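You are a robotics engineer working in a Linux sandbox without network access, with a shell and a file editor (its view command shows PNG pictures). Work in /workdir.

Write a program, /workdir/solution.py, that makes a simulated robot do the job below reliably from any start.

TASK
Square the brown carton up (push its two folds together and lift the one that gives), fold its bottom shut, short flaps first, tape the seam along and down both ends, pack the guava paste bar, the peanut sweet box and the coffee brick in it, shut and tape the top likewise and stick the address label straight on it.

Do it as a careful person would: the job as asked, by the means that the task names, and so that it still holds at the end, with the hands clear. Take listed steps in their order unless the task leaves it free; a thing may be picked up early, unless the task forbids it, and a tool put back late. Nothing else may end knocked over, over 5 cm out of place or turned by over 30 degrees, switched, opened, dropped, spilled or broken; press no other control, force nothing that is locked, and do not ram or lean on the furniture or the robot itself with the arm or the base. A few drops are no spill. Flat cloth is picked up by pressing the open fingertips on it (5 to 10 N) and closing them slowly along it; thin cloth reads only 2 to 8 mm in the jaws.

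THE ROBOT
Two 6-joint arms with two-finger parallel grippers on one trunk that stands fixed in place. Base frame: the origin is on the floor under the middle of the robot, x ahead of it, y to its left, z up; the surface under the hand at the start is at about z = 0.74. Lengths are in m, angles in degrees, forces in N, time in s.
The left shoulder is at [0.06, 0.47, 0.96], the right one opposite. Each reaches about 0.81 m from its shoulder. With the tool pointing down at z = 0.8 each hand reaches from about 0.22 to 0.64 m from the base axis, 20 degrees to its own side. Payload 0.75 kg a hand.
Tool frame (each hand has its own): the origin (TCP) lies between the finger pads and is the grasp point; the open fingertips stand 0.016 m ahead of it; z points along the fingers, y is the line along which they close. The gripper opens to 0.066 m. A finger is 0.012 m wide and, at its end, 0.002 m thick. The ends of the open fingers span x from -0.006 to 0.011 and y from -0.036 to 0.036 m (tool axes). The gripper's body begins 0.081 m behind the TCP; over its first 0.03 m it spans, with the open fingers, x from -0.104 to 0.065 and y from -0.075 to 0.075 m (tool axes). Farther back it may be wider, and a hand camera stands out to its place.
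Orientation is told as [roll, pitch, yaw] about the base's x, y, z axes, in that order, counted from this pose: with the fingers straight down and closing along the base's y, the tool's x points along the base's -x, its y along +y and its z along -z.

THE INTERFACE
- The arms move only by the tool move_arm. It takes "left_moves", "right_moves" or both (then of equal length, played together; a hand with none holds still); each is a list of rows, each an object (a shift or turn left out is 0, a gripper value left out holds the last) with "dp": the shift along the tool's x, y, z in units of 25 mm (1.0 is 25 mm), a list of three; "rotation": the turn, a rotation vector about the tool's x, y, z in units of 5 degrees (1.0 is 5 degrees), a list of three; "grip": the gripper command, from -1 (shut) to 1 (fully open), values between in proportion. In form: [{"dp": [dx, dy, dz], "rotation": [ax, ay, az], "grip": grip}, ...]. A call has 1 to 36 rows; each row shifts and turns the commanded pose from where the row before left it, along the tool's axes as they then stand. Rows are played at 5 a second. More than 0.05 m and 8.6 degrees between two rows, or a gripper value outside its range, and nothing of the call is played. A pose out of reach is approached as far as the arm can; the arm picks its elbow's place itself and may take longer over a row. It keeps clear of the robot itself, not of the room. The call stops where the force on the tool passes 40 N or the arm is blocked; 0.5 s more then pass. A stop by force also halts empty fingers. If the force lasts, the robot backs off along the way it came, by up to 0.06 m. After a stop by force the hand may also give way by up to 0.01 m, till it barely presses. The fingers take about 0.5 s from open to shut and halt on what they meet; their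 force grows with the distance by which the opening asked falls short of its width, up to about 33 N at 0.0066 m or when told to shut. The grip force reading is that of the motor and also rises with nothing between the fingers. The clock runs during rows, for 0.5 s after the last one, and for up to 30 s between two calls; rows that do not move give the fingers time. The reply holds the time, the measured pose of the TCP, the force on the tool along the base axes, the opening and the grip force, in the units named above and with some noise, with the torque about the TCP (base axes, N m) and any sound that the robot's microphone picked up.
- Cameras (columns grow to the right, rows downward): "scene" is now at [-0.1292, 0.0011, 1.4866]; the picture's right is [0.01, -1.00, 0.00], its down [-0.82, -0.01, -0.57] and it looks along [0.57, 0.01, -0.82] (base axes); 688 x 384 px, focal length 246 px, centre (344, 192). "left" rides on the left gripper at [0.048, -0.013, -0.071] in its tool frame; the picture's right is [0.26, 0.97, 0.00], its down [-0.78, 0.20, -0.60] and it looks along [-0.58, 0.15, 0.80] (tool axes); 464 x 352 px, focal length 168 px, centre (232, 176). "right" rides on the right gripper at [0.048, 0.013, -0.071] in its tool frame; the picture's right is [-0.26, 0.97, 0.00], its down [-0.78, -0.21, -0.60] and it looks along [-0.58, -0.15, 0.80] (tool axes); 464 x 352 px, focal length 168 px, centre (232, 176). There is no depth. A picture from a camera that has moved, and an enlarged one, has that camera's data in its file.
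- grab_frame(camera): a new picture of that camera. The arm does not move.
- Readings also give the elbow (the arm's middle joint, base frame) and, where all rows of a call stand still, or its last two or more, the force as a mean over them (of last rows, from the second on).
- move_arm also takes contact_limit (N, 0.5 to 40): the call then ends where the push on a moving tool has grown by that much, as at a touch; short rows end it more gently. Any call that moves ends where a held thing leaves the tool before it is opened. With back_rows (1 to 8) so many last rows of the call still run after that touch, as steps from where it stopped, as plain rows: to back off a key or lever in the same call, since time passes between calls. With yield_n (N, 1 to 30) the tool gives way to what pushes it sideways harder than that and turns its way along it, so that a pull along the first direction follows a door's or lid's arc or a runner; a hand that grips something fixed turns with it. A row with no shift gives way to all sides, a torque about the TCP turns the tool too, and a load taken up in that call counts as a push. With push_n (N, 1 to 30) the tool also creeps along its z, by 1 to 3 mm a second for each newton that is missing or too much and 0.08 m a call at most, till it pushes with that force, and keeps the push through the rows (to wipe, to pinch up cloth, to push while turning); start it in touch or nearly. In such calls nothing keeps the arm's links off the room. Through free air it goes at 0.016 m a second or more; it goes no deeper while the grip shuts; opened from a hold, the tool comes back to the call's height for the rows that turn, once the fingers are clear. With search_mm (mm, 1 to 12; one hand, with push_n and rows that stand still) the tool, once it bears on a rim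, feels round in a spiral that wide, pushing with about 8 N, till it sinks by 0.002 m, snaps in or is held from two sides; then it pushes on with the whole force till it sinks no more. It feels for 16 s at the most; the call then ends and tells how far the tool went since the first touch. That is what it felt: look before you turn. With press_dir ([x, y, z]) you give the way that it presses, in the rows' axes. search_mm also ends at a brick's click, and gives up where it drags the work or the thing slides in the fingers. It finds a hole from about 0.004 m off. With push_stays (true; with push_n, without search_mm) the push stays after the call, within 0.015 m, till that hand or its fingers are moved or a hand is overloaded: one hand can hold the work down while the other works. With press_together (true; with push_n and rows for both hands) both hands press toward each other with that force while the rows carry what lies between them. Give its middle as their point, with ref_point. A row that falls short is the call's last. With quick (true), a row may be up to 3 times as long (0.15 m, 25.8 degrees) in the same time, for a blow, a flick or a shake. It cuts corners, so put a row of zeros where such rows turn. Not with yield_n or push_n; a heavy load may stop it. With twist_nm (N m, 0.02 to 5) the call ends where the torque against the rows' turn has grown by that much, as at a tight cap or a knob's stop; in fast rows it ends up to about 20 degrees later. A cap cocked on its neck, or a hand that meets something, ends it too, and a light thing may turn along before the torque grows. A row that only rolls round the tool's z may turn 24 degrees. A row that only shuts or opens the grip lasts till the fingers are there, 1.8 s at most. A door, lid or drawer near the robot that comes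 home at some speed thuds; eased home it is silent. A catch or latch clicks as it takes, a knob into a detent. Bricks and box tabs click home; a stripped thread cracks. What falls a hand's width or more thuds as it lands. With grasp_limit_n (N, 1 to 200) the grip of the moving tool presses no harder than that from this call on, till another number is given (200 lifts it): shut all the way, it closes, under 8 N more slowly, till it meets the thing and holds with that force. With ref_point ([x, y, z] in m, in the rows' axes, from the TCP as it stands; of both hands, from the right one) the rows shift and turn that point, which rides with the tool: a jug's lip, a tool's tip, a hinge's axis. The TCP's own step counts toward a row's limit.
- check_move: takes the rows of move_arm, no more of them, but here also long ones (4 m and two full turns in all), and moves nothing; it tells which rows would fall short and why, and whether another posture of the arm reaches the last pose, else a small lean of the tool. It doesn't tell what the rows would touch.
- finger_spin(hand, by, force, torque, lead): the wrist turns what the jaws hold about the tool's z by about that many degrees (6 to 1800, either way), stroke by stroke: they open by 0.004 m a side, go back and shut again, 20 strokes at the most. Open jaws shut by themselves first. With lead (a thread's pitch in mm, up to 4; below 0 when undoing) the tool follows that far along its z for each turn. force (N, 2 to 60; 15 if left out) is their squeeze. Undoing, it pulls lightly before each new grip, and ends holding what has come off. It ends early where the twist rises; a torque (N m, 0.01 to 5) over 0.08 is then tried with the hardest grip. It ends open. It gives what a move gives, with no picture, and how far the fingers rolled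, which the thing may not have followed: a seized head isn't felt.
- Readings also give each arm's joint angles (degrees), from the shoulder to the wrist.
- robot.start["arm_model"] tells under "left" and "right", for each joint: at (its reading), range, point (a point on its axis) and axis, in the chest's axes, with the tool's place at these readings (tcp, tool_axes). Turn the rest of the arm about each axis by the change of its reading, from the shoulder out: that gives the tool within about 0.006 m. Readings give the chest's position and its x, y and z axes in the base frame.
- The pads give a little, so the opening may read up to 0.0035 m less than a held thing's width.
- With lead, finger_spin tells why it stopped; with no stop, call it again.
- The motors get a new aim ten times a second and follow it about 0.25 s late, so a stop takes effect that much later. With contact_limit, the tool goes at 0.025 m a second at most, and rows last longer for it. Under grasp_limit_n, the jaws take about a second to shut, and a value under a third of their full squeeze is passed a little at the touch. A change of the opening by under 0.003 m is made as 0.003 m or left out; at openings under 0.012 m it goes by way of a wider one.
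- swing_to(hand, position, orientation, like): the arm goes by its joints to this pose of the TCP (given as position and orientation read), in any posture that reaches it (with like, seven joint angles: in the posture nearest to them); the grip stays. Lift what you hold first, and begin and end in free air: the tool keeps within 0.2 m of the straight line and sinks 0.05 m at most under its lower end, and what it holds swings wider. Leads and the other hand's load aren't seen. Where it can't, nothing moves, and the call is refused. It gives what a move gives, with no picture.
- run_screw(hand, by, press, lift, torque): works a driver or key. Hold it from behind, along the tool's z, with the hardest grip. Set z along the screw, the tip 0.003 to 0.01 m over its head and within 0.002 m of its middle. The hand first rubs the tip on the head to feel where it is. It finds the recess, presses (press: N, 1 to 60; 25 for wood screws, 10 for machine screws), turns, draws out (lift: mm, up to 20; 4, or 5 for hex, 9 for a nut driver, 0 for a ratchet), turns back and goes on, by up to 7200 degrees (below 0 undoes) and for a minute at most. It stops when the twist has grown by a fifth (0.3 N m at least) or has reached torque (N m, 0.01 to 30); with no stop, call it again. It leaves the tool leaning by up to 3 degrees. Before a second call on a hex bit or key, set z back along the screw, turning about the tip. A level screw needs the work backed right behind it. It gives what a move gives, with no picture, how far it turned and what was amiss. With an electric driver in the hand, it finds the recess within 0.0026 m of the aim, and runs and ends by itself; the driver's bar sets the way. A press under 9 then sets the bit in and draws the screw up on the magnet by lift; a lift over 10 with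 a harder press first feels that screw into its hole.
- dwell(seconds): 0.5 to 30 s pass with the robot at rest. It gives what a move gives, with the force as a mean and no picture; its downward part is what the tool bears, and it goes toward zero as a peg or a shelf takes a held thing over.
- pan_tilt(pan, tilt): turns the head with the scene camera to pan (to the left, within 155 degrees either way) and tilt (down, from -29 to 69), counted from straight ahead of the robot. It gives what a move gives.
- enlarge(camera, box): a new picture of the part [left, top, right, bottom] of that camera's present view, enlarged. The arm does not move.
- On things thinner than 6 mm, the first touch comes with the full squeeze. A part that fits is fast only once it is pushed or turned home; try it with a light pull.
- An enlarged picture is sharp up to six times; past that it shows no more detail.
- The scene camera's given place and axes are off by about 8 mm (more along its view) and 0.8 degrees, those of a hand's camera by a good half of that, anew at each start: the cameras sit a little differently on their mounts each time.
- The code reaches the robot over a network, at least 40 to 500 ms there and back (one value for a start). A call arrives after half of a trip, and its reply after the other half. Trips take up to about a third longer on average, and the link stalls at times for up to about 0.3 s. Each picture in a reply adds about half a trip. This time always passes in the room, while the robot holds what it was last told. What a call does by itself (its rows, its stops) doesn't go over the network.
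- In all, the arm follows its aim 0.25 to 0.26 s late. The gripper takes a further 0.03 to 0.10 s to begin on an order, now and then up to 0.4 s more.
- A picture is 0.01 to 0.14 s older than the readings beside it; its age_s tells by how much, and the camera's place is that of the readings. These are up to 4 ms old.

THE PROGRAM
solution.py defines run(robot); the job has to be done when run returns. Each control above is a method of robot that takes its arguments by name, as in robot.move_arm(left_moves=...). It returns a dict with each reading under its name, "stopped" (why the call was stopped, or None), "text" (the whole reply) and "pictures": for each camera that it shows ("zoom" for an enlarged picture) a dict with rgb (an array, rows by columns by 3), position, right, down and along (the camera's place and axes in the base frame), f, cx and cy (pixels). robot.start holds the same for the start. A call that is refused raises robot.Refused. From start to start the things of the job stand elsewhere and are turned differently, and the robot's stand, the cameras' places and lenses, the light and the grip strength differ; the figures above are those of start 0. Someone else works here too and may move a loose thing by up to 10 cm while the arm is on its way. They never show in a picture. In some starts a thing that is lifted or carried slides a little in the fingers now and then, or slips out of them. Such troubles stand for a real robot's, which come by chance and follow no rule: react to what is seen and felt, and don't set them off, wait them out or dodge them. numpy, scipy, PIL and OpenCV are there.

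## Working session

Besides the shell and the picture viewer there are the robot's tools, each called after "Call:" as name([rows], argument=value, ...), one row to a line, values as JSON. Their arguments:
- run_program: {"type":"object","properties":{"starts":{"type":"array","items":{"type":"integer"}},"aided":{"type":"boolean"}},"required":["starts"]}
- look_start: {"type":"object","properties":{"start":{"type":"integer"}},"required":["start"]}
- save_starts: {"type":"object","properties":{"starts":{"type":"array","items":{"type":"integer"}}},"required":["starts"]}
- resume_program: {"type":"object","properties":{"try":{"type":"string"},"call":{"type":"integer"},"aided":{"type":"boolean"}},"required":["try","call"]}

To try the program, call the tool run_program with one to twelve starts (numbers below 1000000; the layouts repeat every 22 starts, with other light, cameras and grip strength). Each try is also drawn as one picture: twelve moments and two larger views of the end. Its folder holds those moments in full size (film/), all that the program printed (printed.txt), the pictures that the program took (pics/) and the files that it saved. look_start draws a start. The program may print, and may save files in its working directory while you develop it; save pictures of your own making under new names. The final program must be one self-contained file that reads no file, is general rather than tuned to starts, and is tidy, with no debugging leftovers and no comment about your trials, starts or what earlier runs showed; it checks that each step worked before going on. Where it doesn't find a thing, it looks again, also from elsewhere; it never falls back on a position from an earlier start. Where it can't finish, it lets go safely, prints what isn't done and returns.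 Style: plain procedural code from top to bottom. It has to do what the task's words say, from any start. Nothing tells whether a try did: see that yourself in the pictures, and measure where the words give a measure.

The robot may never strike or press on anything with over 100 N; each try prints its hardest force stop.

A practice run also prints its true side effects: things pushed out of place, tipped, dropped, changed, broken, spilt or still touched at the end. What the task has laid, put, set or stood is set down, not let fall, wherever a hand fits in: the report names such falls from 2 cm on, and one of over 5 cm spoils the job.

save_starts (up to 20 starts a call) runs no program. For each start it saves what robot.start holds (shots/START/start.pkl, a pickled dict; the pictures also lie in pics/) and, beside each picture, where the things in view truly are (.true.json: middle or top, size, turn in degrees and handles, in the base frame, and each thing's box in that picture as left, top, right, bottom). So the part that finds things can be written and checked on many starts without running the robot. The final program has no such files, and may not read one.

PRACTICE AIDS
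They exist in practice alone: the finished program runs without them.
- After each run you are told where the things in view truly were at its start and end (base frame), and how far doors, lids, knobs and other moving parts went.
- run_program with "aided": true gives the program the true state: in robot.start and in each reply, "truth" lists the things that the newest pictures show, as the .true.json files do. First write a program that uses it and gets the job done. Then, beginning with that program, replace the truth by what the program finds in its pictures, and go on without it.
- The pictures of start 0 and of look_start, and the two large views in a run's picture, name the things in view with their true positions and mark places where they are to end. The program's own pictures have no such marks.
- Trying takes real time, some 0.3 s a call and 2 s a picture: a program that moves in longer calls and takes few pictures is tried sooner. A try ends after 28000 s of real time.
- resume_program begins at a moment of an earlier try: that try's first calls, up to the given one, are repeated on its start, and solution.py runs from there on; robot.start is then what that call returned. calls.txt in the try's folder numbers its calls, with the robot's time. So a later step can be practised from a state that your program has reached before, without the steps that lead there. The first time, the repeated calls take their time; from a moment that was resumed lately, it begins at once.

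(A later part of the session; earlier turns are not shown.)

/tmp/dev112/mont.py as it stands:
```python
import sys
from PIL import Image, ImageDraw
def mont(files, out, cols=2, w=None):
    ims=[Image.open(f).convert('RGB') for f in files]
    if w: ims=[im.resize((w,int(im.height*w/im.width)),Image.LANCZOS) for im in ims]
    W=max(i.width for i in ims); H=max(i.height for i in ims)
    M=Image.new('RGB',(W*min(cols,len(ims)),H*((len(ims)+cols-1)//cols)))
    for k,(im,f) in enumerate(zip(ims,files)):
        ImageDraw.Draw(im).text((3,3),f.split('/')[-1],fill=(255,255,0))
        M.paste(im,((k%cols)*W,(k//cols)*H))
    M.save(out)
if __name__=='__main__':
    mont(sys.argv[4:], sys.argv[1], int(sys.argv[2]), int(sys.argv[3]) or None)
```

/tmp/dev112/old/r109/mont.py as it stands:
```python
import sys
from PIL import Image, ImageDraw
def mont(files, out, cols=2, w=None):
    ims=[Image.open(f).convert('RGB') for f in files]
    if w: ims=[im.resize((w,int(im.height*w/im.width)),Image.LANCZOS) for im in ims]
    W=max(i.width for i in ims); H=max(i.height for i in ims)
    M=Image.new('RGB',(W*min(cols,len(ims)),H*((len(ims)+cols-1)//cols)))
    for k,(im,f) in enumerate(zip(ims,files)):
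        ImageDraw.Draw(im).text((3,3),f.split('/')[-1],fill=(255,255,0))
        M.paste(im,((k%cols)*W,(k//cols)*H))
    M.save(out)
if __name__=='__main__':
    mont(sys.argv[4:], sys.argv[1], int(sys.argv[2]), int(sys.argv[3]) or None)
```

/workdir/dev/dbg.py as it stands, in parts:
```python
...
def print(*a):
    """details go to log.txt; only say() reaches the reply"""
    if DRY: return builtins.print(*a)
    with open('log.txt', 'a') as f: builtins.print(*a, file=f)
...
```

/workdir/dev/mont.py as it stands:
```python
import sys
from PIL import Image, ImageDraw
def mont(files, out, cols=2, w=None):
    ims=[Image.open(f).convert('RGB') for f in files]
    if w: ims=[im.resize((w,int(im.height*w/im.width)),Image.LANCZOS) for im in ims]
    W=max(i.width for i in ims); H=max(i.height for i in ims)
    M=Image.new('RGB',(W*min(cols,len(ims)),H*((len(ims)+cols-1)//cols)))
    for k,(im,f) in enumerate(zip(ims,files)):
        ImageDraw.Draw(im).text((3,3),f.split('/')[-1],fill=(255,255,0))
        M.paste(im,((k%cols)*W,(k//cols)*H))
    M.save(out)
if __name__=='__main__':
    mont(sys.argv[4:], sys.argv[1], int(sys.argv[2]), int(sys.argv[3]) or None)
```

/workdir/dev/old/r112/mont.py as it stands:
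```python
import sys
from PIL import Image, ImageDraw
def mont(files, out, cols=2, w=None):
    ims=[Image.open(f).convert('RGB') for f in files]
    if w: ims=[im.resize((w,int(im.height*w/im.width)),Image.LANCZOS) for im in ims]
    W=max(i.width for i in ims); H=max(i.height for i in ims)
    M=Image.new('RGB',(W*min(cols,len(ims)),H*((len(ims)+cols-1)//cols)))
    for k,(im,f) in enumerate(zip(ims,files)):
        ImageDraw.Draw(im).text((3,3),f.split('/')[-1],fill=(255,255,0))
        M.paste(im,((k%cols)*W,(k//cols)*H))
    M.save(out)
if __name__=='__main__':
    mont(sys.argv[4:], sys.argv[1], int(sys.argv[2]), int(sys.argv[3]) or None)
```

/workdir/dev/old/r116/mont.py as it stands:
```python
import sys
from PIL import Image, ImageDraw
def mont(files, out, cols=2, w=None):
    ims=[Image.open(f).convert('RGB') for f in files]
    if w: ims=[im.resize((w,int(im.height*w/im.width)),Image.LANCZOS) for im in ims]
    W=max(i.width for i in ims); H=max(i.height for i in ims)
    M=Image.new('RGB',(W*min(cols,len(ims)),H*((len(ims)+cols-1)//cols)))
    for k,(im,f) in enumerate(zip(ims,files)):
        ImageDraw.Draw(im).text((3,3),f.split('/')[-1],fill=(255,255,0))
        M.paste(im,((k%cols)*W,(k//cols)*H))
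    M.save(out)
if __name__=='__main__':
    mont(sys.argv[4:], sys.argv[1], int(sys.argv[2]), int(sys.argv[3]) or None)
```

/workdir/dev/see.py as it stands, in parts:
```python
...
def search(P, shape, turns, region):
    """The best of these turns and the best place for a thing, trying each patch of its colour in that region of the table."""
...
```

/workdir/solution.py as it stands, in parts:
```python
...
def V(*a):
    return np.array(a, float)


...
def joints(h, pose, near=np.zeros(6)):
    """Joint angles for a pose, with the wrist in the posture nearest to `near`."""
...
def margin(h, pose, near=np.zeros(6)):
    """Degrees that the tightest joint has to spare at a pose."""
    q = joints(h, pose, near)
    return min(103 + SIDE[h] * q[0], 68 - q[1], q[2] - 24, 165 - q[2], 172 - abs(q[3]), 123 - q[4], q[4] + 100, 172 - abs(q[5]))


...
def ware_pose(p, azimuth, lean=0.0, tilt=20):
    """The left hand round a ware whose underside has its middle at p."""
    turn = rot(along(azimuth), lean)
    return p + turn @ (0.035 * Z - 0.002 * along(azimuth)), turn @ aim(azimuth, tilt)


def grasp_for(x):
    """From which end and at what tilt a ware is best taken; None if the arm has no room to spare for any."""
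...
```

```bash
cd /workdir/dev; cat ../runs/147_start2004/pics/368_zoom.json | cut -c1-600; echo; python3 - <<'EOF'
import glob,re
for st,a,b in (('2004',320,345),('1003',315,385)):
    d='../runs/147_start%s/'%st
    calls=[l.split() for l in open(d+'calls.txt') if re.search('enlarge|grab_frame',l)]
    pics=sorted(f for f in glob.glob(d+'pics/*.png') if '/000_' not in f)
    print(len(calls),len(pics))
    print([(c[0],c[1],p.split('/')[-1]) for c,p in zip(calls,pics) if a<=int(c[0])<=b])
EOF
```

```text
{"position": [0.4624, 0.2707, 0.874], "right": [-0.9307, -0.3535, -0.0942], "down": [-0.281, 0.5257, 0.8029], "along": [-0.2343, 0.7737, -0.5886], "f": 167.9, "cx": 232.0, "cy": 176.0, "age_s": 0.092}

157 157
[('320', '633.2', '361_zoom.png'), ('321', '634.0', '362_scene.png'), ('322', '634.7', '363_zoom.png'), ('323', '635.5', '364_zoom.png'), ('327', '642.2', '368_zoom.png'), ('336', '661.6', '377_zoom.png'), ('337', '662.4', '378_scene.png'), ('338', '663.2', '379_zoom.png'), ('339', '664.0', '380_zoom.png'), ('343', '670.2', '384_zoom.png')]
160 160
[('315', '611.6', '355_zoom.png'), ('316', '612.4', '356_scene.png'), ('317', '613.1', '357_zoom.png'), ('318', '613.9', '358_zoom.png'), ('322', '620.7', '362_zoom.png'), ('323', '621.5', '363_zoom.png'), ('327', '628.4', '367_zoom.png'), ('330', '632.5', '370_left.png'), ('331', '633.2', '371_zoom.png'), ('332', '634.0', '372_zoom.png'), ('336', '639.9', '376_zoom.png'), ('340', '646.2', '381_zoom.png'), ('344', '653.9', '385_zoom.png'), ('356', '674.7', '397_zoom.png'), ('359', '678.8', '400_left.png'), ('360', '679.5', '401_zoom.png'), ('361', '680.3', '402_zoom.png'), ('367', '690.5', '409_zoom.png'), ('371', '698.1', '413_zoom.png'), ('384', '720.0', '427_zoom.png'), ('385', '720.8', '428_scene.png')]
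```

```bash
cd /workdir/dev; A=../runs/147_start2004/pics; B=../runs/147_start1003/pics; python3 mont.py /tmp/m.png 4 460 $A/364_zoom.png $A/368_zoom.png $A/380_zoom.png $A/384_zoom.png $B/358_zoom.png $B/362_zoom.png $B/363_zoom.png $B/370_left.png $B/372_zoom.png $B/376_zoom.png $B/381_zoom.png $B/385_zoom.png $B/397_zoom.png $B/400_left.png $B/402_zoom.png $B/409_zoom.png; grep -n "^def stays" -B2 -A22 ../solution.py; grep -n "^def carry" -A28 ../solution.py
```

```text
719-
720-
721:def stays(shape, x, span, camera='scene', trust=40):
722-    """Make sure, with the hands close to a thing, that it has not been moved. Returns where it is seen."""
723-    again = confirm(shape, x, span, camera, trust)
724-    if again is None and camera in HANDS:
725-        again = confirm(lambda *y: [('not blue', points) for _, points in shape(*y)], x, span, camera, trust)
726-    if again is None or np.linalg.norm((again - x)[:2]) > 0.015 or abs(again[2] - x[2]) > 6:
727-        S['misled'] = camera in HANDS
728-        raise Trouble('something was moved while the hand was on its way')
729-    return again
730-
731-
732-def carton_stays():
733-    stays(standing, S['carton'], 0.8, trust=400)
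734-
735-
736-# ---------------------------------------------------------------- squaring
737-
738-MIDDLE, FLAT = V(0.42, 0.0, TABLE), 2
739-
740-
741-def both(value):
742-    return dict.fromkeys(HANDS, value)
743-
961:def carry(goal):
962-    """Slide and turn the standing carton to the goal, unless it is there. Returns its middle and turn."""
963-    def spare(diagonal):
964-        return min(margin(h, pose) for d in (0, 0.1) for h, pose in drawn_back(cage(start, diagonal, 0.01), d).items())
965-    for _ in range(5):
966-        if stands_at(goal):
967-            return carton_place()
968-        start = S['carton']
969-        diagonal = 1 if spare(1) > min(spare(-1), -3) else -1
970-        end = goal + np.clip(goal[2] - start[2], -5, 0) * Z if diagonal > 0 else V(0.405, 0, 6)
971-        for h, pose in drawn_back(cage(start, diagonal, 0.01), 0.1).items():
972-            swing(h, pose)
973-        move(**drawn_back(cage(start, diagonal, 0.01), 0.06), grips=both(1))
974-        carton_stays()
975-        move(**cage(start, diagonal, 0.01), speed=0.05)
976-        learn(*HANDS)
977-        move(**{h: [cage(x, diagonal, 0.004)[h] for x in np.linspace(start, end, 7)] for h in HANDS}, speed=0.06, hold=1)
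978-        S['carton'] = end
979-        arrive(*HANDS); sh('carried',*HANDS,a=True)
980-        move(**drawn_back(cage(end, diagonal, 0.01), 0.04))
981-        withdraw()
982-    raise Trouble('the carton does not go where it should')
983-
984-
985-def flip():
986-    """Turn the taped carton over about its diagonal, with open jaws wedged on two opposite corners."""
987-    def hands(middle, height, diagonal, turn, slant, out=0.0):
988-        poses = {}
989-        for h, roll in (('left', turn - 18), ('right', 180 - turn)):
```

View /tmp/m.png

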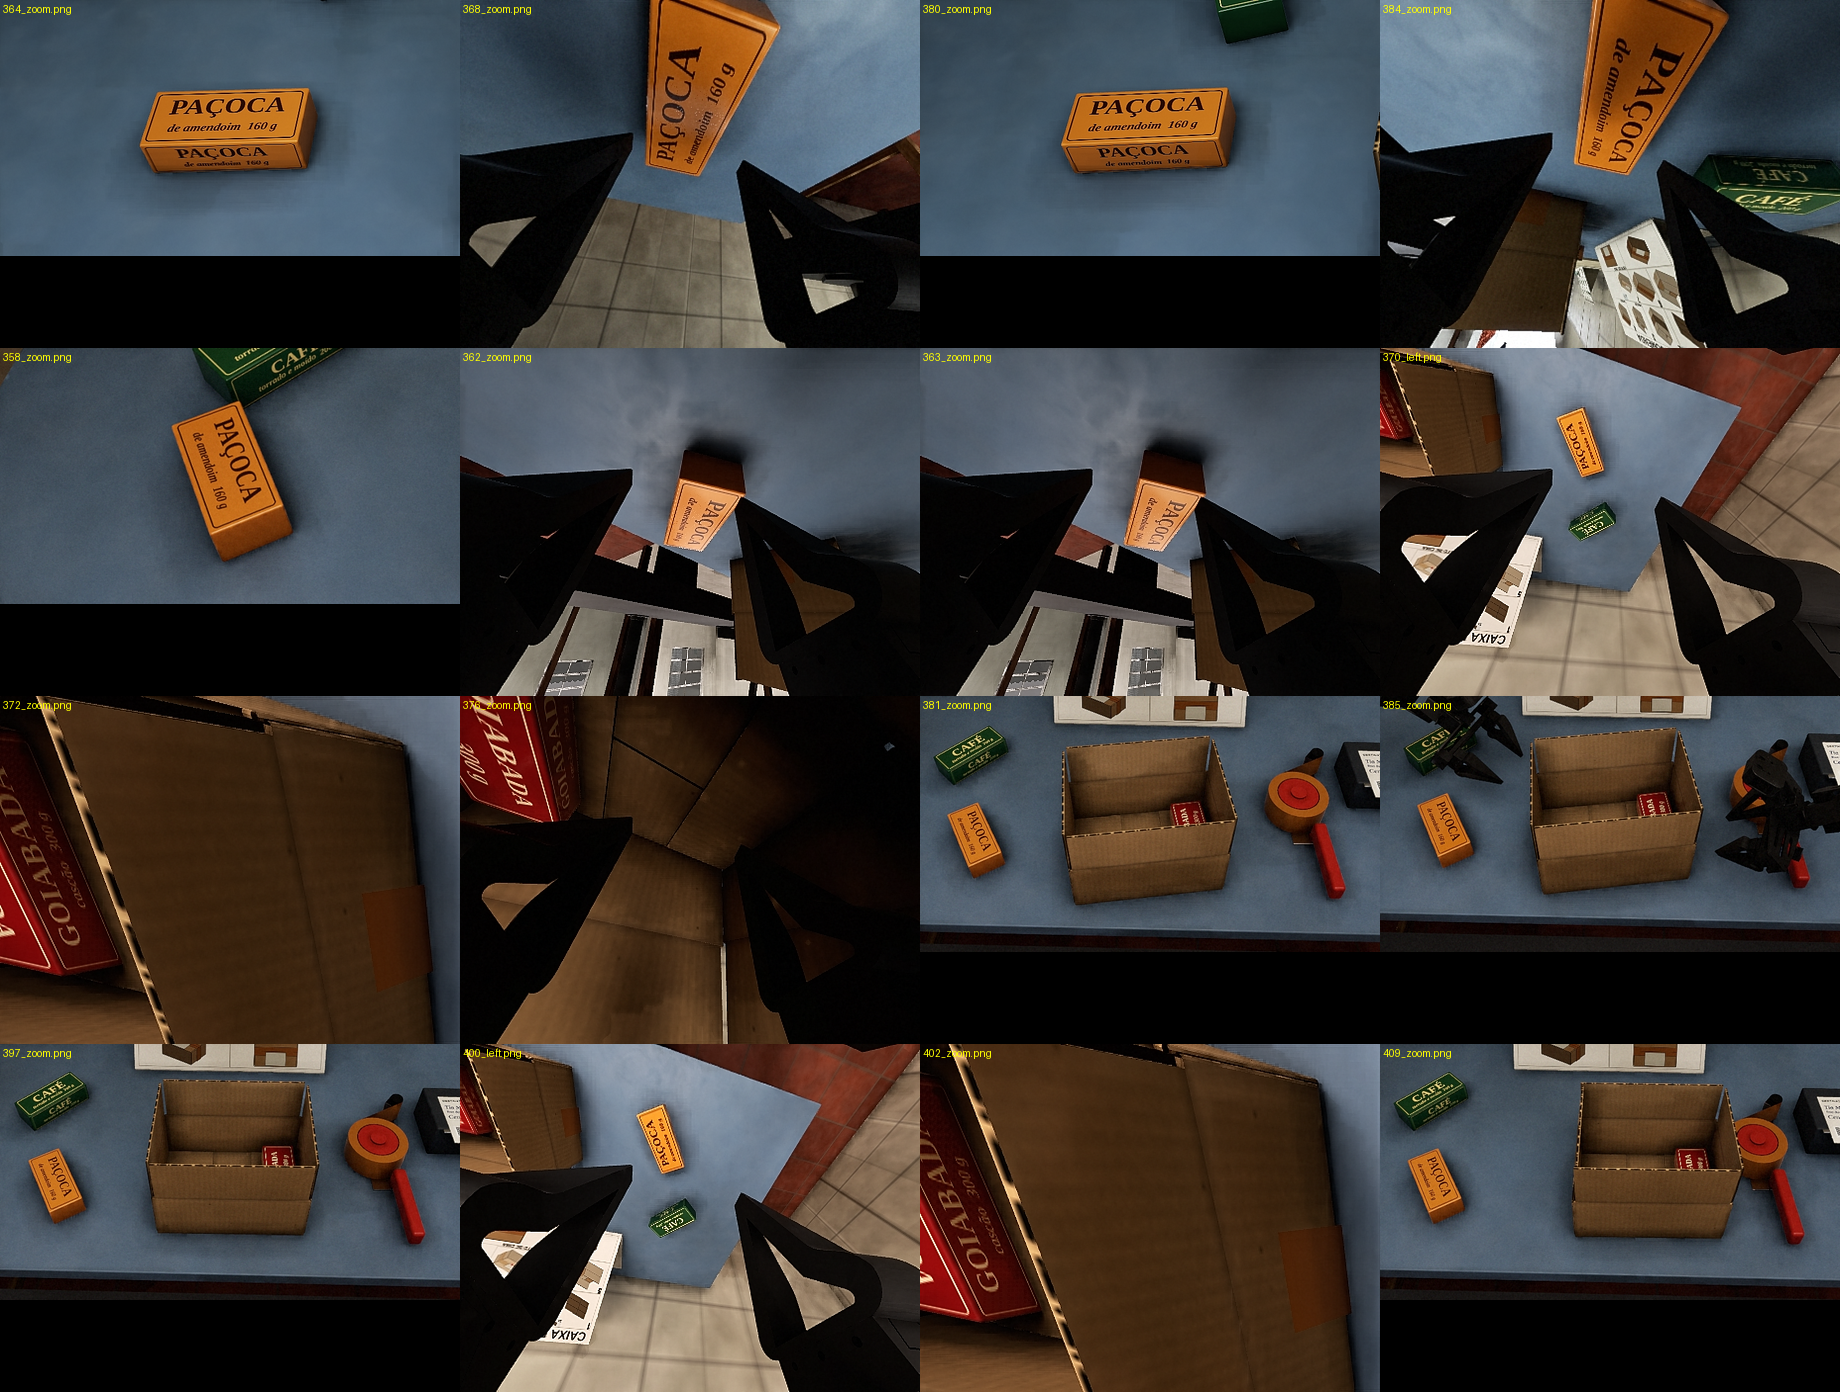

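```bash
cd /workdir/dev; cat things.py see.py; python3 - <<'EOF'
import sys; sys.path.insert(0,'old/f146')
import solution as s, numpy as np
for az in (92,-88):
    for z in (0,0.036,0.1):
        pose=s.ware_pose(s.V(.45,.343,.74+z),az,0,20); print(az,z,s.joints('left',pose).round(),round(s.margin('left',pose)))
print(s.grasp_for(s.V(.45,.343,92)), s.grasp_for(s.V(.45,.343,-88)))
EOF
awk '$2>=545 && $2<=600' ../runs/147_start2004/calls.txt | tr '\n' ';'; echo; awk '$2>=660 && $2<=700' ../runs/147_start2004/calls.txt | tr '\n' ';'
```

```text
# ---------------------------------------------------------------- the things' shapes

GOODS = {'guava paste bar': ('red', V(0.11, 0.055, 0.038), 3.0), 'peanut sweet box': ('orange', V(0.125, 0.056, 0.038), 1.6),
         'coffee brick': ('green', V(0.13, 0.057, 0.042), 2.0)}
GUN = [('orange', drum(0.0355, 0.011, 0.052, -0.024, 0.024)), ('red', drum(0.0355, 0.011, 0.036, 0.026)),
       ('red', block((-0.153, -0.0268, -0.014), (-0.025, -0.0078, 0.014)))]
BAND = [('amber', np.r_[drum(0.1415, -0.0505, 0.0125, -0.024, 0.024), drum(0.087, 0.015, 0, -0.024, 0.024)])]
LABEL = [('white', block((-0.057, -0.038, 0), (0.057, 0.038, 0)))]
INVERTED, UPRIGHT, GUN_LEVEL, FEEDER = 0.187, 0.1025, 0.769, 0.815


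def flat_on(parts, z):
    """A shape for fit(): the parts, lying level at the height z."""
    return lambda x, y, yaw: placed(parts, V(x, y, z), rot(Z, yaw))


def ware(name):
    colour, size, _ = GOODS[name]
    return flat_on([(colour, block(-size / 2, size / 2))], TABLE + size[2] / 2)


def tube(x, y, yaw, angle=2):
    """The carton lying on its front wall, whose middle is at x, y, with the side walls raised by the angle."""
    up = 0.17 * rot(X, -max(angle, 2)) @ -Y
    ring = [V(0, e, z) + k * up for e in (-0.1225, 0.1225) for k in (0, 1) for z in (0.001, 0.007)]
    return placed([('brown', V(*[p + u * X for p in ring for u in (-0.135, 0.135)]))], V(x, y, TABLE), rot(Z, yaw))


def carton(rim, short, near, far):
    """The standing carton, with its short flaps and its near and far long flap bent in by these angles."""
    parts = []
    for s, long in ((-1, near), (1, far)):
        parts.append(block((-0.082, -0.002, 0), (0.082, 0.002, 0.085)) @ rot(X, s * short).T + V(0, s * 0.1215, rim - 0.003))
        parts.append(block((-0.002, -0.118, 0), (0.002, 0.118, 0.085)) @ rot(Y, -s * long).T + V(s * 0.0865, 0, rim))
    parts.append(block((-0.0885, -0.1235, 0), (0.0885, 0.1235, rim)))
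    return flat_on([('brown', points) for points in parts], TABLE)


def confirm(shape, guess, span, camera='scene', trust=0.0):
    """The figures of a thing that should be near the guess, from an enlarged picture; None if it isn't there."""
    colour, points = shape(*guess)[-1]
    P = close_up(points.mean(0), span, camera)
    x = fit([P], shape, guess, V(0.008, 0.008, 4, 8)[:len(guess)], trust)
    visible, coloured, spilt = shares([P], shape(*x)); seen(P, shape, guess, x, camera, visible, coloured, spilt, trust)
    least = {'brown': 0.86 if trust else 0.92, 'not blue': 0.9}.get(colour, 0.77)
    return x if visible > 0.4 and coloured > least and (spilt < 0.4 or colour != 'brown') else None


def find(what, shape, turns, side, span):
    """Look for a thing on the table: with the head, and with the hands from several places if the head fails or has misled them."""
    spots = [(x, s * y) for x, y in ((0.36, 0.35), (0.46, 0.45), (0.34, 0.2), (0.3, 0.55)) for s in ([side] if side else (1, -1))]
    region = (0.26, 0 if side > 0 else -0.65), (0.85, 0 if side < 0 else 0.65)
    for spot in spots + [None] if S.pop('misled', False) else [None, None] + spots:
        camera = 'scene'
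        if spot:
            camera = HANDS[spot[1] < 0]
            swing(camera, (V(*spot, 1.08), DOWN))
            wait(0.5)
        for guess in search(picture(camera), shape, [np.atleast_1d(turn) for turn in turns], region):
            x = confirm(shape, guess, span, camera)
            x = x if x is None else confirm(shape, x, span, camera)
            if x is not None and within(x, region):
                return x
        withdraw()
    raise Trouble('the %s is nowhere to be seen' % what)


def find_ware(name):
    return find(name, ware(name), range(0, 180, 15), 1, 0.4)


def find_gun():
    return find('tape gun', flat_on(GUN, GUN_LEVEL), range(-180, 180, 10), -1, 0.7)


def standing(x, y, yaw, shut=0):
    """The standing carton, as far as it has been folded, or with its long flaps as far in as `shut`."""
    return carton(S['rim'], S['short'], max(S['near'], shut), max(S['far'], shut))(x, y, yaw)


def carton_place():
    return V(*S['carton'][:2], TABLE), S['carton'][2]


def find_carton():
    """The middle and turn of the standing carton."""
    x = confirm(standing, S['carton'], 0.8)
    if x is None:
        x = find('carton', standing, [(S['carton'][2] + turn, shut) for turn in range(-45, 46, 15) for shut in (0, 52, 90)], 0, 0.8)
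        if x[3] > 35:
            S['near'] = S['far'] = max(S['far'], min(x[3], 90))
    S['carton'] = x[:3]
    return carton_place()


def stays(shape, x, span, camera='scene', trust=40):
    """Make sure, with the hands close to a thing, that it has not been moved. Returns where it is seen."""
    again = confirm(shape, x, span, camera, trust)
    if again is None and camera in HANDS:
        again = confirm(lambda *y: [('not blue', points) for _, points in shape(*y)], x, span, camera, trust)
    if again is None or np.linalg.norm((again - x)[:2]) > 0.015 or abs(again[2] - x[2]) > 6:
        S['misled'] = camera in HANDS
        raise Trouble('something was moved while the hand was on its way')
    return again


def carton_stays():
    stays(standing, S['carton'], 0.8, trust=400)


# ---------------------------------------------------------------- finding things

def colours(P):
    """For each colour of interest, a map that is 1 where it shows, -1 where it does not, and 0 where it may be hidden."""
    hue, sat, val = cv2.split(cv2.cvtColor(cv2.GaussianBlur(P['rgb'].astype('f') / 255, (0, 0), 0.8), cv2.COLOR_RGB2HSV))
    warm, red, green, blue = (hue > 17) & (hue < 50), (hue < 10) | (hue > 335), (hue > 60) & (hue < 175), (hue > 185) & (hue < 270)
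    shows = {'brown': warm & (sat > 0.3) & (sat <= 0.7), 'orange': warm & (sat > 0.7), 'amber': warm & (sat > 0.4),
             'white': (sat < np.where(blue, 0.12, 0.24)) & (val > 0.55), 'red': red & (sat > 0.45), 'green': green & (sat > 0.3),
             'not blue': ~blue & (sat > 0.15)}
    hidden = (val < 0.09) | (val < 0.45) & ((sat * val < 0.05) | ~blue & (sat < 0.3))
    result = {name: np.where(cv2.morphologyEx(mask.astype(np.uint8), cv2.MORPH_CLOSE, np.ones((7, 7))), 1.0, -1.0) for name, mask in shows.items()}
    result['brown'][shows['orange'] | shows['red'] | shows['green'] | shows['white']] = 0
    for name, tint in (('red', red | (hue > 290) | shows['brown']), ('orange', warm & (val > 0.75)), ('green', green | shows['brown']), ('not blue', sat < 0.15)):
        result[name][(result[name] < 0) & (tint | shows['white'])] = 0
    return {name: (values * ~hidden).astype('f') for name, values in result.items()}


def block(low, high):
    return V(*[(x, y, z) for x in (low[0], high[0]) for y in (low[1], high[1]) for z in (low[2], high[2])])


def drum(x, y, radius, *heights):
    return V(*[V(x, y, z) + radius * along(a) for z in heights for a in range(0, 360, 12)])


def placed(parts, p, R):
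    return [(colour, p + points @ R.T) for colour, points in parts]


def paint(P, parts):
    """Where each colour of a thing should show. Its parts are convex, and later ones cover earlier ones."""
    canvas, names = np.zeros(P['rgb'].shape[:2], np.uint8), sorted({colour for colour, _ in parts})
    for colour, points in parts:
        outline = cv2.convexHull(np.clip(16 * project(P, points), -1e5, 1e5).astype(np.int32))
        cv2.fillConvexPoly(canvas, outline, 1 + names.index(colour), shift=4)
    return {colour: cv2.inRange(canvas, 1 + k, 1 + k) for k, colour in enumerate(names)}


def maps(P):
    if 'maps' not in P:
        P['maps'] = colours(P)
    return P['maps']


def support(P, parts):
    """Pixels that bear a thing out, less those that speak against it."""
    return sum(cv2.mean(maps(P)[colour], mask)[0] * cv2.countNonZero(mask) for colour, mask in paint(P, parts).items())


def shares(pictures, parts):
    """How much of a thing is in sight, how much of that has the thing's colour, and how much of what lies round it."""
    inside, around = [], []
    for P in pictures:
        for colour, mask in paint(P, parts).items():
            inside.append(maps(P)[colour][mask > 0])
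            around.append(maps(P)[colour][cv2.dilate(mask, np.ones((25, 25))) > cv2.dilate(mask, np.ones((9, 9)))])
    inside, around = np.concatenate(inside), np.concatenate(around)
    return np.count_nonzero(inside) / (len(inside) + 1), *(np.sum(v > 0) / (np.count_nonzero(v) + 1) for v in (inside, around))


def fit(pictures, shape, guess, steps, trust=0.0):
    """The figures with which a shape covers its colours best; `trust` holds them to the guess."""
    def misfit(x):
        return trust * x @ x - sum(support(P, shape(*(guess + x * steps))) for P in pictures)
    x = np.zeros(len(steps))
    for size in (1, -0.4, 0.15):
        simplex = x + size * np.eye(len(x) + 1, len(x), -1)
        x = minimize(misfit, x, method='Nelder-Mead', options={'initial_simplex': simplex, 'xatol': 0.01, 'fatol': 5}).x
    return guess + x * steps


def within(p, region):
    return np.all(region[0] < p[:2]) and np.all(p[:2] < region[1])


def search(P, shape, turns, region):
    """The best of these turns and the best place for a thing, trying each patch of its colour in that region of the table."""
    colour = shape(0, 0, *turns[0])[-1][0]
    _, _, stats, patches = cv2.connectedComponentsWithStats((maps(P)[colour] > 0).astype(np.uint8))
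    guesses = []
    for turn in turns:
        middle = shape(0, 0, *turn)[-1][1].mean(0)
        guesses += [V(*(p - middle)[:2], *turn) for p in land(P, patches[1:][stats[1:, 4] > 40], middle) if within(p, region)]
    return guesses and [max(guesses, key=lambda g: support(P, shape(*g)))]
92 0 [ -27.   35.   98.   21.   58. -132.] 33
92 0.036 [ -27.   31.   98.   20.   63. -130.] 37
92 0.1 [ -27.   24.   95.   18.   72. -126.] 44
-88 0 [ -8.  29. 111. -31.  41. 104.] 39
-88 0.036 [ -8.  24. 110. -28.  45. 100.] 44
-88 0.1 [ -8.  17. 107. -24.  55.  94.] 51
(np.float64(92.0), 20) (np.float64(92.0), 20)
267 545.1 s move_arm;268 548.7 s swing_to;269 550.2 s move_arm;270 551.8 s move_arm;271 554.5 s swing_to;272 555.0 s enlarge;273 555.8 s enlarge;274 556.6 s grab_frame;275 557.4 s enlarge;276 558.2 s enlarge;277 560.6 s swing_to;278 562.1 s move_arm;279 563.7 s move_arm;280 564.3 s enlarge;281 566.4 s move_arm;282 568.2 s move_arm;283 570.2 s move_arm;284 572.9 s move_arm;285 574.2 s move_arm;286 576.0 s move_arm;287 577.8 s swing_to;288 578.4 s enlarge;289 581.3 s swing_to;290 583.3 s move_arm;291 583.8 s grab_frame;292 586.5 s swing_to;293 587.2 s grab_frame;294 588.0 s enlarge;295 588.8 s enlarge;296 591.0 s swing_to;297 592.4 s move_arm;298 594.1 s move_arm;299 594.6 s enlarge;300 596.8 s move_arm;301 598.6 s move_arm;
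335 661.2 s swing_to;336 661.6 s enlarge;337 662.4 s grab_frame;338 663.2 s enlarge;339 664.0 s enlarge;340 666.7 s swing_to;341 668.1 s move_arm;342 669.7 s move_arm;343 670.2 s enlarge;344 672.3 s move_arm;345 673.8 s move_arm;346 675.2 s move_arm;347 676.6 s move_arm;348 678.6 s move_arm;349 680.4 s move_arm;350 682.4 s move_arm;351 684.2 s move_arm;352 687.0 s swing_to;353 688.5 s dwell;354 689.1 s grab_frame;355 689.8 s enlarge;356 692.6 s move_arm;357 694.1 s move_arm;358 694.6 s enlarge;359 697.9 s move_arm;
```

```bash
cd /workdir/dev; cat > k88.py <<'EOF'
import sys,glob
# one letter per call, with the duration of slow moves
for st in sys.argv[1:]:
    L=[l.split() for l in open('../runs/%s/calls.txt'%st)]; t0=0; out=''
    for c in L:
        t=float(c[1]); d=t-t0; t0=t
        out+={'move_arm':'m','swing_to':'S','enlarge':'e','grab_frame':'G','dwell':'d'}.get(c[3],'?')+('(%.0f)'%d if d>4 and c[3]=='move_arm' else '')
        if int(c[0])%50==0: out+=' #%s '%c[0]
    print(st,out,'\n')
EOF
python3 k88.py 147_start2004 146_start2004 146_start2007 146_start2011 146_start2010
```

```text
147_start2004 ?SSGGGemdeem(6)deem(7)deemdeem(4)deem(7)deem(7)deem(7)SSGeeGeeGeeGee #50 GeeSSmemmmmmmmmmmmmmmmmmmmmm(8)mmmmmmSmSGeeGeeSSmemmm #100 mm(6)mmmeeSSmemmmmmdmmmSmSeSSmemm(5)mmmmmmSmmSeSSmemmmmm #150 mmmm(8)mmmSmmSeGeeSmemmmmmem(7)SmmmemmmeeGem(5)mmmmmmmmmmmm #200 mmSmmmmmmmmmmmmmm(8)mmmmmmmmmm(5)mmmmmmmmSmmSGeeeeSmGemm #250 SeSSmemmmmmm(7)mmmmmSmmSeeGeeSmmemmmmmmSeSmGSGeeSmmem #300 mmmmSdGemmemmmmSmGSeGeeSmmemmmm(6)mmmSeGeeSmmemmmmmmm #350 mSdGemmemmmmSmGSeGeeSmemmmSGeeSmmemmmmmmSeSmGSGeeS #400 mmemmmmmSdGemmemmmmSmGSeSSmemmmmmdmmmmSmmSeSSmemmm #450 m(5)mmmmmSmmSeSSmemm(5)mmmmmmSmmSeSSmemmmmmmmmm(8)mmmSmmSeG #500 eeSmemmmmmem(7)SSmemmmeeGem(5)mmmmmmmmmmmmmSmmmmmmmmmmmm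 #550 mm(8)mmmmmmmmm(4)m(5)mmmmmmmmSmmSGeeeeSmGemmSeSSmemmmmmmmmS #600 mmSeGeeSmmemmmmeem(4)memmmmmmmSmmmmmmmmmSmmSeeSmmmmmm #650 mmmmmmmmmmmmmmmmmmmmmSee 

146_start2004 ?SSGGGemdeem(6)deem(7)deem(4)deem(4)deem(7)deem(7)deem(7)SSGeeGeeGeeGee #50 GeeSSmemmmmmmmmmmmmSmmSGeeGeeGeeGeeGeeSSmemmmmmmmm #100 mmmmmmmmmmmmm(8)mmmmmmSmSGeeGeeSSmemmmmm(6)mmmeeSSmemmmm #150 mdmmmSmSeSSmemm(5)mmmmmmSmmSeSSmemmmmmmmmSmmSeSSmemmm #200 mmmmmm(8)mmmSmmSeGeeSmemmmmmem(7)SmmmmemmmeeGem(5)mmmmmmmmm #250 mmmmmSmmmmmmmmmmmm(8)mmmmmmmmmm(5)mmmmmmmmSmmSGeeeeeSSme #300 mmmmmm(7)mmmmmSmmSeeGeeSmmemmmmmmSdGemmemmmmSmGSeGeeS #350 mmemmmmmSdGemmemmmmSmGSeGeeSmemmmSGeeSmmemmmmmmSdG #400 emmemmmmSmGSeSSmemmmmmdmmmmSmmSeSSmemmm(4)m(5)mmmmmSmmSe #450 SSmemm(5)mmmmmmSmmSeSSmemmmmmmmmm(8)mmmSmmSeGeeSmemmmmme #500 m(7)SmemmmeeGem(5)mmmmmmmmmmmSmmmmmmmmmmmmmm(8)mmmmmmmmm(4)mmm(5) #550 mmmmmmmmSmmSGeeeeeSSmemmmmmmmSmmSeGeeSmmmemmmmeem(4)m #600 mmmemmmmmmmSmmmmmmmmmSmmSeeSmmmmmmmmmmmmmmmmmmmmmm #650 mmmmmSee 

146_start2007 ?SSGGGemdeem(5)deem(7)deemdeemdeem(7)deem(7)deem(6)SSGeeGeeGeeGee #50 GeeSSmemmmmmmmmmmmmmmSmmSGeeGeeGeeGeeGeeSSmemmmmmm #100 mmmmmmmmmmmmmm(8)mmmmmmSmSGeeGeeSSmemmmmm(6)mmmeeSSmemmm #150 mmdmmmSmSeSSmemm(5)mmmmmmSmmSeSSmemmmmmmmmm(7)mmmSmmSeGe #200 eSmemmmmmem(6)SmemmmeeGem(4)mmmmmmmmmmmmSmmmmmmmmmmmmmm(8)m #250 mmmmmmmmm(4)mmmmmmmmSmmSGeeeeeSSmemmmmmm(7)mmmmmSmmSeeGe #300 eSmmemmmmmSdGemmemmmmSmGSeGeeSmmemmmmmSdGemmemmmmS #350 mGSeGeeSmemmmSGeeSmmemmmmmmmmSdGemmemmmmSmGSeSSmem #400 mmmmdmmmmSmmSeSSmemmmm(4)mmmmmSmmSeSSmemm(5)mmmmmmSmmSeS #450 Smemmmmmmmmm(7)mmmSmmSeGeeSmemmmmmem(6)SmemmmeeGem(4)mmmmmm #500 mmmmmSmmmmmmmmmmmm(8)mmmmmmmmmm(4)mmmmmmmmSmmSGeeeeeSSme #550 mmmmmmSmmSeGeeSmmmemmmmeem(5)mmmemmmmmmmSmmmmmmmmmSmm #600 SeeSmmmmmmmmmmmmmmmmmmmmmmmmmmmSee 

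146_start2011 ?SSGGGemdeem(5)deem(7)deemdeemdeem(7)deem(7)deem(6)SSGeeGeeGeeGee #50 GeeSSmemmmmmmmSmmSGeeSSmemmmmmmmSmmSGeeSSmemmmmmmm #100 mmmmmmmSmmSGeeGeeGeeGeeGeeSSmemmmmmmmSmmSGeeSSmemm #150 mmmmmmmmmmmmmmmmmm(8)mmmmmmSmSGeeGeeSSmemmmmm(6)mmmeeSSm #200 emmmmmdmmmSmSeSSmemm(5)mmmmmmSmmSeSSmemmmmmmmmSmmSeSS #250 memmmmmmmmm(7)mmmSmmSeGeeSmemmmmmem(7)SmemmmeeGem(4)mmmmmmm #300 mmmmmmmSmmmmmmmmmmmmmmmm(8)mmmmmmmmmm(4)mmmmmmmmSmmSGeee #350 eeSSmemmmmmmmmSmmSeSSmemmmmmmSmmSeSSmemmmmmm(7)mmmmmS #400 mmSeeGeeSmmemmmmmSdGemmemmmmSmGSeGeeSmmemmmmmSdGem #450 memmmmSmGSeGeeSmmemmmmmSdGemmemmmmSmGSeSSmemmmmmdm #500 mmmSmmSeSSmemmm(4)m(4)mmmmmSmmSeSSmemm(5)mmmmmmSmmSeSSmemmm #550 mmmmmm(7)mmmSmmSeGeeSmemmmmmem(7)SmemmmeeGem(4)mmmmmmmmmmmm #600 mmSmmmmmmmmmmmmmmmm(8)mmmmmmmmmmm(4)mmmmmmmmSmmSGeeeeeSS #650 memmmmmmSmmSeGeeSmemmmmeem(4)mmemmmmmmmSmmmmmmmmmSmmS #700 eeSmmmmmmmmmmmmmmmmmmmmmmmmmmmSee 

146_start2010 ?SSGGGemdeem(5)deem(7)deemdeemdeem(7)deem(6)deem(6)SSGeeGeeGeeGee #50 GeeSSmemmmmmmmmmmmmmmmmmmmmmm(8)mmmmmmSmSGeeGeeSSmemm #100 mmm(6)mmmeeSSmemmmmmdmmmSmSeSSmemm(5)mmmmmmSmmSeSSmemmmm #150 mmmmm(7)mmmSmmSeGeeSmemmmmmem(7)SmemmmeeGem(4)mmmmmmmmmmmmm #200 mSmmmmmmmmmmmmmm(8)mmmmmmmmmm(5)mmmmmmmmSmmSGeeeeeSSmemm #250 mmmm(7)mmmmmSmmSeeGeeSmmemmmmmSdGemmemmmmSmGSeGeeSmme #300 mmmmmSdGemmemmmmSmGSeGeeSmmemmmmmmmSdGemmemmmmSmGS #350 eSSmemmmmmdmmmmSmmSeSSmemmmm(4)mmmmmSmmSeSSmemm(5)mmmmmm #400 SmmSeSSmemmmmmmmmm(7)mmmSmmSeGeeSmemmmmmem(6)SmemmmeeGem(5) #450 mmmmmmmmmmmmmmmSmmmmmmmmmmmmmm(8)mmmmmmmmmmm(5)mmmmmmmmS #500 mmSGeeeeeSSmemmmmmmmSmmSeGeeSmemmmmeem(6)memmmmmmmSmm #550 mmmmmmmSmmSeeSmmmmmmmmmmmmmmmmmmmmmmmmmmmSee 
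```

```bash
cd /workdir/dev; grep -h "seen.* orange1 " ../runs/1{25,37,45}_start*/log.txt | awk '{print ($2=="stays"?$4:$3), $NF}' | sort | awk '{n[$1]++; if($2>m[$1])m[$1]=$2} END{for(k in n)print k,n[k],m[k]}'; grep -n "find(\|find_ware(\|find_gun(" *.py | grep -v "^[kxe][0-9_]\|dry\|old" | cut -c1-150; cat sq.py
```

```text
left 52 0.81
scene 162 
label.py:27:    x = find('label', flat_on(LABEL, FEEDER), range(-60, 61, 15), -1, 0.5)
pack.py:48:    x = find_ware(name)
pack.py:51:        x = find_ware(name)
sq.py:75:    return find('carton', tube, [(yaw, angle) for yaw in range(-45, 46, 15) for angle in (2, 30, 60, 90)], 0, 0.9)
sq.py:80:    others = outline(flat_on(GUN, 0)(*find_gun()) + [part for name in GOODS for part in ware(name)(*find_ware(name))])
tape.py:66:    x = find_gun()
tape.py:107:    S['gun left'] = x = find_gun(); tell('gun back', (x - S['gun place']) * (1000, 1000, 1))
things.py:51:def find(what, shape, turns, side, span):
things.py:70:def find_ware(name):
things.py:71:    return find(name, ware(name), range(0, 180, 15), 1, 0.4)
things.py:74:def find_gun():
things.py:75:    return find('tape gun', flat_on(GUN, GUN_LEVEL), range(-180, 180, 10), -1, 0.7)
things.py:91:        x = find('carton', standing, [(S['carton'][2] + turn, shut) for turn in range(-45, 46, 15) for shut in (0, 52, 90)], 0, 0.8)


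# ---------------------------------------------------------------- squaring

MIDDLE, FLAT = V(0.42, 0.0, TABLE), 2


def both(value):
    return dict.fromkeys(HANDS, value)


def outline(parts):
    """Points along the edges of a thing, as seen from above."""
    hulls = [cv2.convexHull(points[:, :2].astype('f'))[:, 0] for _, points in parts]
    return np.concatenate([np.linspace(hull, np.roll(hull, 1, 0), 1 + 48 // len(hull)).reshape(-1, 2) for hull in hulls])


def room(x, others):
    """How far other things are from the flat carton, and how far from the fingers that will square it."""
    points = (others - x[:2]) @ rot(Z, x[2])[:2, :2]
    def gap(low, high):
        d = np.maximum(low - points, points - high)
        return (np.linalg.norm(np.maximum(d, 0), axis=1) + np.minimum(d.max(1), 0)).min()
    return gap(V(-0.135, -0.293), V(0.135, 0.123)), min(gap(V(-0.022, 0), V(0.022, 0.17)), gap(V(-0.055, -0.325), V(0.075, 0)))


def best_place(x, others):
    """The nearest place to which the flat carton can be slid so that the fingers have room and the arms reach well."""
    def merit(goal):
        brushes = min(room(x + (goal - x) * t, others)[0] for t in (0.5, 1)) - min(room(x, others)[0], 0.005)
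        return (min(room(goal, others)[1], 0.008) + 2 * min(brushes, 0) - 0.001 * max(abs(goal[2]) - 10, 0)
                - 0.03 * np.linalg.norm((goal - x) * (1, 1, 0.003)) - 0.003 * np.any(goal != x))
    return max([x] + [V(a, x[1] + b, yaw) for a in np.arange(0.375, max(x[0], 0.39), 0.015)
                      for b in np.arange(-0.06, 0.061, 0.01) for yaw in (-10, -5, 0, 5, 10)], key=merit)


def slide_flat(start, goal):
    """Slide the flat carton with the fingertips on it."""
    def hands(x, z):
        return {h: poke(V(*x[:2], TABLE + z) + v * along(x[2] + 90), -SIDE[h] * 50, 20) for h, v in zip(HANDS, (0.08, -0.23))}
    down = {'push_n': 5, 'press_dir': list(aim(0, 20).T @ -Z)}
    for h in HANDS:
        swing(h, hands(start, 0.15)[h])
    move(**hands(start, 0.06), grips=both(-1))
    stays(tube, start, 0.9, trust=400)
    move(**hands(start, 0.04), speed=0.05)
    learn(*HANDS)
    move(**hands(start, 0.014), speed=0.04, hold=6, **down); sh('onflat',*HANDS,a=True)
    drag = {h: 2 * unit(hands(goal, 0)[h][0] - hands(start, 0)[h][0]) for h in HANDS}
    move(**hands(start + 0.15 * (goal - start), 0.014), speed=0.03, push=drag, **down)
    move(**hands(goal, 0.014), speed=0.04, hold=2, **down); sh('slid',*HANDS,a=True)
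    move(**hands(goal, 0.05), speed=0.05, push=both(0 * Z))
    withdraw()


def stop_pose(c, yaw, tilt, out=0.0, up=0.0):
    """The left hand's shut fingers against the left fold of the lying carton."""
    u = along(yaw)
    return tip(c + (0.124 + out) * along(yaw + 90) + (0.002 + up) * Z, frame(rot(u, -tilt) @ -Z, u))


def hook_pose(c, yaw, angle, out=0.0, up=0.0):
    """The right hand's open jaws at the right fold, when that is raised by the angle."""
    u, v = along(yaw), along(yaw + 90)
    roll, tilt, lean, under = (np.interp(angle, (0, 14, 55, 90), k) for k in (
        (-75, -75, 0, 0), (20, 20, 28, 28), (-5, -5, 10, 15), (0.012, 0.012, 0.028, 0.031)))
    R = rot(Z, yaw + roll) @ rot(X, tilt) @ DOWN @ rot(Y, -lean)
    fold = c - 0.12 * v + 0.0035 * Z + 0.17 * rot(u, -angle) @ -v
    inward = np.interp(angle, (14, 55, 65, 90, 125), (-0.005, 0.014, 0.01, -0.0035, -0.024))
    return tip(fold + (0.0035 - under + up) * Z + (inward - out) * v + 0.034 * R[:, 1], R)


def find_lying():
    """The middle and turn of the lying carton, and how far it is open."""
    return find('carton', tube, [(yaw, angle) for yaw in range(-45, 46, 15) for angle in (2, 30, 60, 90)], 0, 0.9)


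def make_room(x):
    """Slide the flat carton to where there is room to square it."""
    others = outline(flat_on(GUN, 0)(*find_gun()) + [part for name in GOODS for part in ware(name)(*find_ware(name))])
    for _ in range(2):
        goal = best_place(x[:3], others); tell('room', x, room(x, others), goal, room(goal, others))
        if np.linalg.norm((goal - x[:3]) * (1, 1, 0.002)) > 0.008:
            slide_flat(x[:3], goal)
            x = find_lying()
    return x


def land_at_folds(x, angle):
    """Set the left hand on the table behind the left fold, and the right one beside the right fold."""
    c, yaw, out = V(*x[:2], TABLE), x[2], 0.01 + 0.0005 * angle
    swing('left', stop_pose(c, yaw, 10, 0.012, 0.15))
    swing('right', hook_pose(c, yaw, angle, out, 0.15 - 0.001 * angle))
    move(stop_pose(c, yaw, 10, 0.012, 0.07), hook_pose(c, yaw, angle, out, 0.07), grips={'left': -1, 'right': 1})
    stays(tube, x, 0.9, trust=400)
    for out in (out, out + 0.008):
        move(stop_pose(c, yaw, 10, 0.012, 0.022), hook_pose(c, yaw, angle, out, 0.022 if angle == FLAT else 0.004), speed=0.05)
        learn(*HANDS)
        move(stop_pose(c, yaw, 15, 0.012, 0.004), hook_pose(c, yaw, angle, out, 0.004) if angle == FLAT else None, speed=0.04, push_n=4, hold=5); sh('table',*HANDS); snap('table',c-0.08*Y)
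        if angle != FLAT or lag('right')[2] > -0.002:
            return


def open_up(x):
    """Push the folds together and lift the right one, till the walls stand upright in the middle of the table."""
    def squeeze(f, left, right):
        return {'left': -f * along(yaw + 90) - left * Z, 'right': f * along(yaw + 90) - right * Z}
    def span():
        (p, R), (q, Q) = now('left'), now('right')
        return np.linalg.norm(p + TIP * R[:, 2] - q - Q @ V(0, -0.034, TIP))
    start = c, yaw = V(*x[:2], TABLE), x[2]
    first = x[3] if x[3] >= 12 else FLAT
    land_at_folds(x, first)
    if first == FLAT:
        move(stop_pose(c, yaw, 27, 0, 0.004), hook_pose(c, yaw, FLAT, 0, 0.004), speed=0.02, push_n=4, push=squeeze(4, 0, 0), hold=2)
        move(stop_pose(c, yaw, 27, 0, 0.004), hook_pose(c, yaw, FLAT, 0, 0.004), push=squeeze(18, 2, 0), hold=4); sh('squeezed',*HANDS,a=True)
    flat, angles = span(), (7, 14, 24, 30, 36, 41, 46, 51, 57, 64, 72)
    for angle in [a for a in angles if a > min(first, 70)]:
        f, t = np.interp(angle, (14, 24, 36, 46, 72), (18, 14, 10.5, 8.5, 7.5)), np.interp(angle, (24, 50, 72), (0, 0.3, 1))
        c, yaw = start[0] + t * (MIDDLE - start[0]), start[1] * (1 - t)
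        up = np.interp(angle, (36, 62), (0, 0.03))
        f = min(f, 0.058 / give('right', along(yaw + 90))) if angle > 7 else f
        move(stop_pose(c, yaw, 27 + 25 * t, 0.002 * t - up / np.tan(np.radians(angle)), 0.004 + up), hook_pose(c, yaw, angle, 0, 0.004),
             speed=0.04, turn=15, push=squeeze(f, 2 - 2 * t, 0)); tell(angle, round(1000*flat), round(1000*(flat-span())), T.get('left wall',{}).get('now'), (lag('left')*1000).round(), (lag('right')*1000).round(), force('left').round(), force('right').round(), S['q']['right'].round(), round(f,1))
        if first == FLAT and angle == 36 and not 0.008 < flat - span() < 0.045:
            move([stop_pose(c, yaw, 27, 0, 0.004)], [hook_pose(c, yaw, a, 0, 0.004) for a in (24, 14, 4)], speed=0.07, push=squeeze(4, 0, 0))
            move(stop_pose(c, yaw, 15, 0.012, 0.01), hook_pose(c, yaw, FLAT, 0.01, 0.01), speed=0.04, push=both(0 * Z))
            raise Trouble('the carton does not open')
    for f in (5, 7, 9, 11):
        move(stop_pose(c, yaw, 55, 0.002, 0.034), hook_pose(c, yaw, 90), speed=0.06, push=squeeze(f, 0, 2)); sh('upright%d'%f,*HANDS,a=True)
        if (lag('right') - lag('left')) @ Y < 0:
            break
    go('right', S['goal']['right'], push_n=13, press_dir=list(S['goal']['right'][1].T @ -Z), hold=7); sh('press',*HANDS,a=True)
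    require(abs(lag('right')[2]) < 0.02, "the carton's corner is not between the fingers")
    go('left', [stop_pose(c, yaw, 55, 0.02, 0.04), stop_pose(c, yaw, 50, 0.04, 0.09), stop_pose(c, yaw, 40, 0.15, 0.15)], push=0 * Z)


def overbend():
    """With the right hand on the carton's upper corner, lean the walls so far over that they spring back to square."""
    def leaning(angle, tilt=8):
        R = rot(X, tilt) @ DOWN @ rot(Y, -20)
        return tip(finger + 0.17 * (rot(X, -angle) @ -Y - Z) - 0.034 * R[:, 1], R)
    p, R = now('right')
    finger = p + R @ V(0, 0.034, TIP)
    settle('right', -13 * Z)
    go('right', [leaning(95, 18), leaning(104)], push_n=12, speed=0.04)
    settle('right', -11 * Z)
    go('right', [leaning(a) for a in (111, 118, 125, 132)], speed=0.05, push=-3 * Z, hold=30); sh('over','right',a=True)
    go('right', [leaning(a) for a in (115, 105, 95)], speed=0.05, push=0 * Z)
    shift('right', V(0, -0.02, 0.06))
    shift('right', V(0, -0.15, 0.03))


def square():
    x = find_lying()
    if x[3] < 75:
        open_up(make_room(x) if x[3] < 12 else x)
        overbend()
        withdraw()
        x = find_lying(); sh('square',a=True)
    require(75 <= x[3] < 108, 'the carton does not stay square')
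    return x
```

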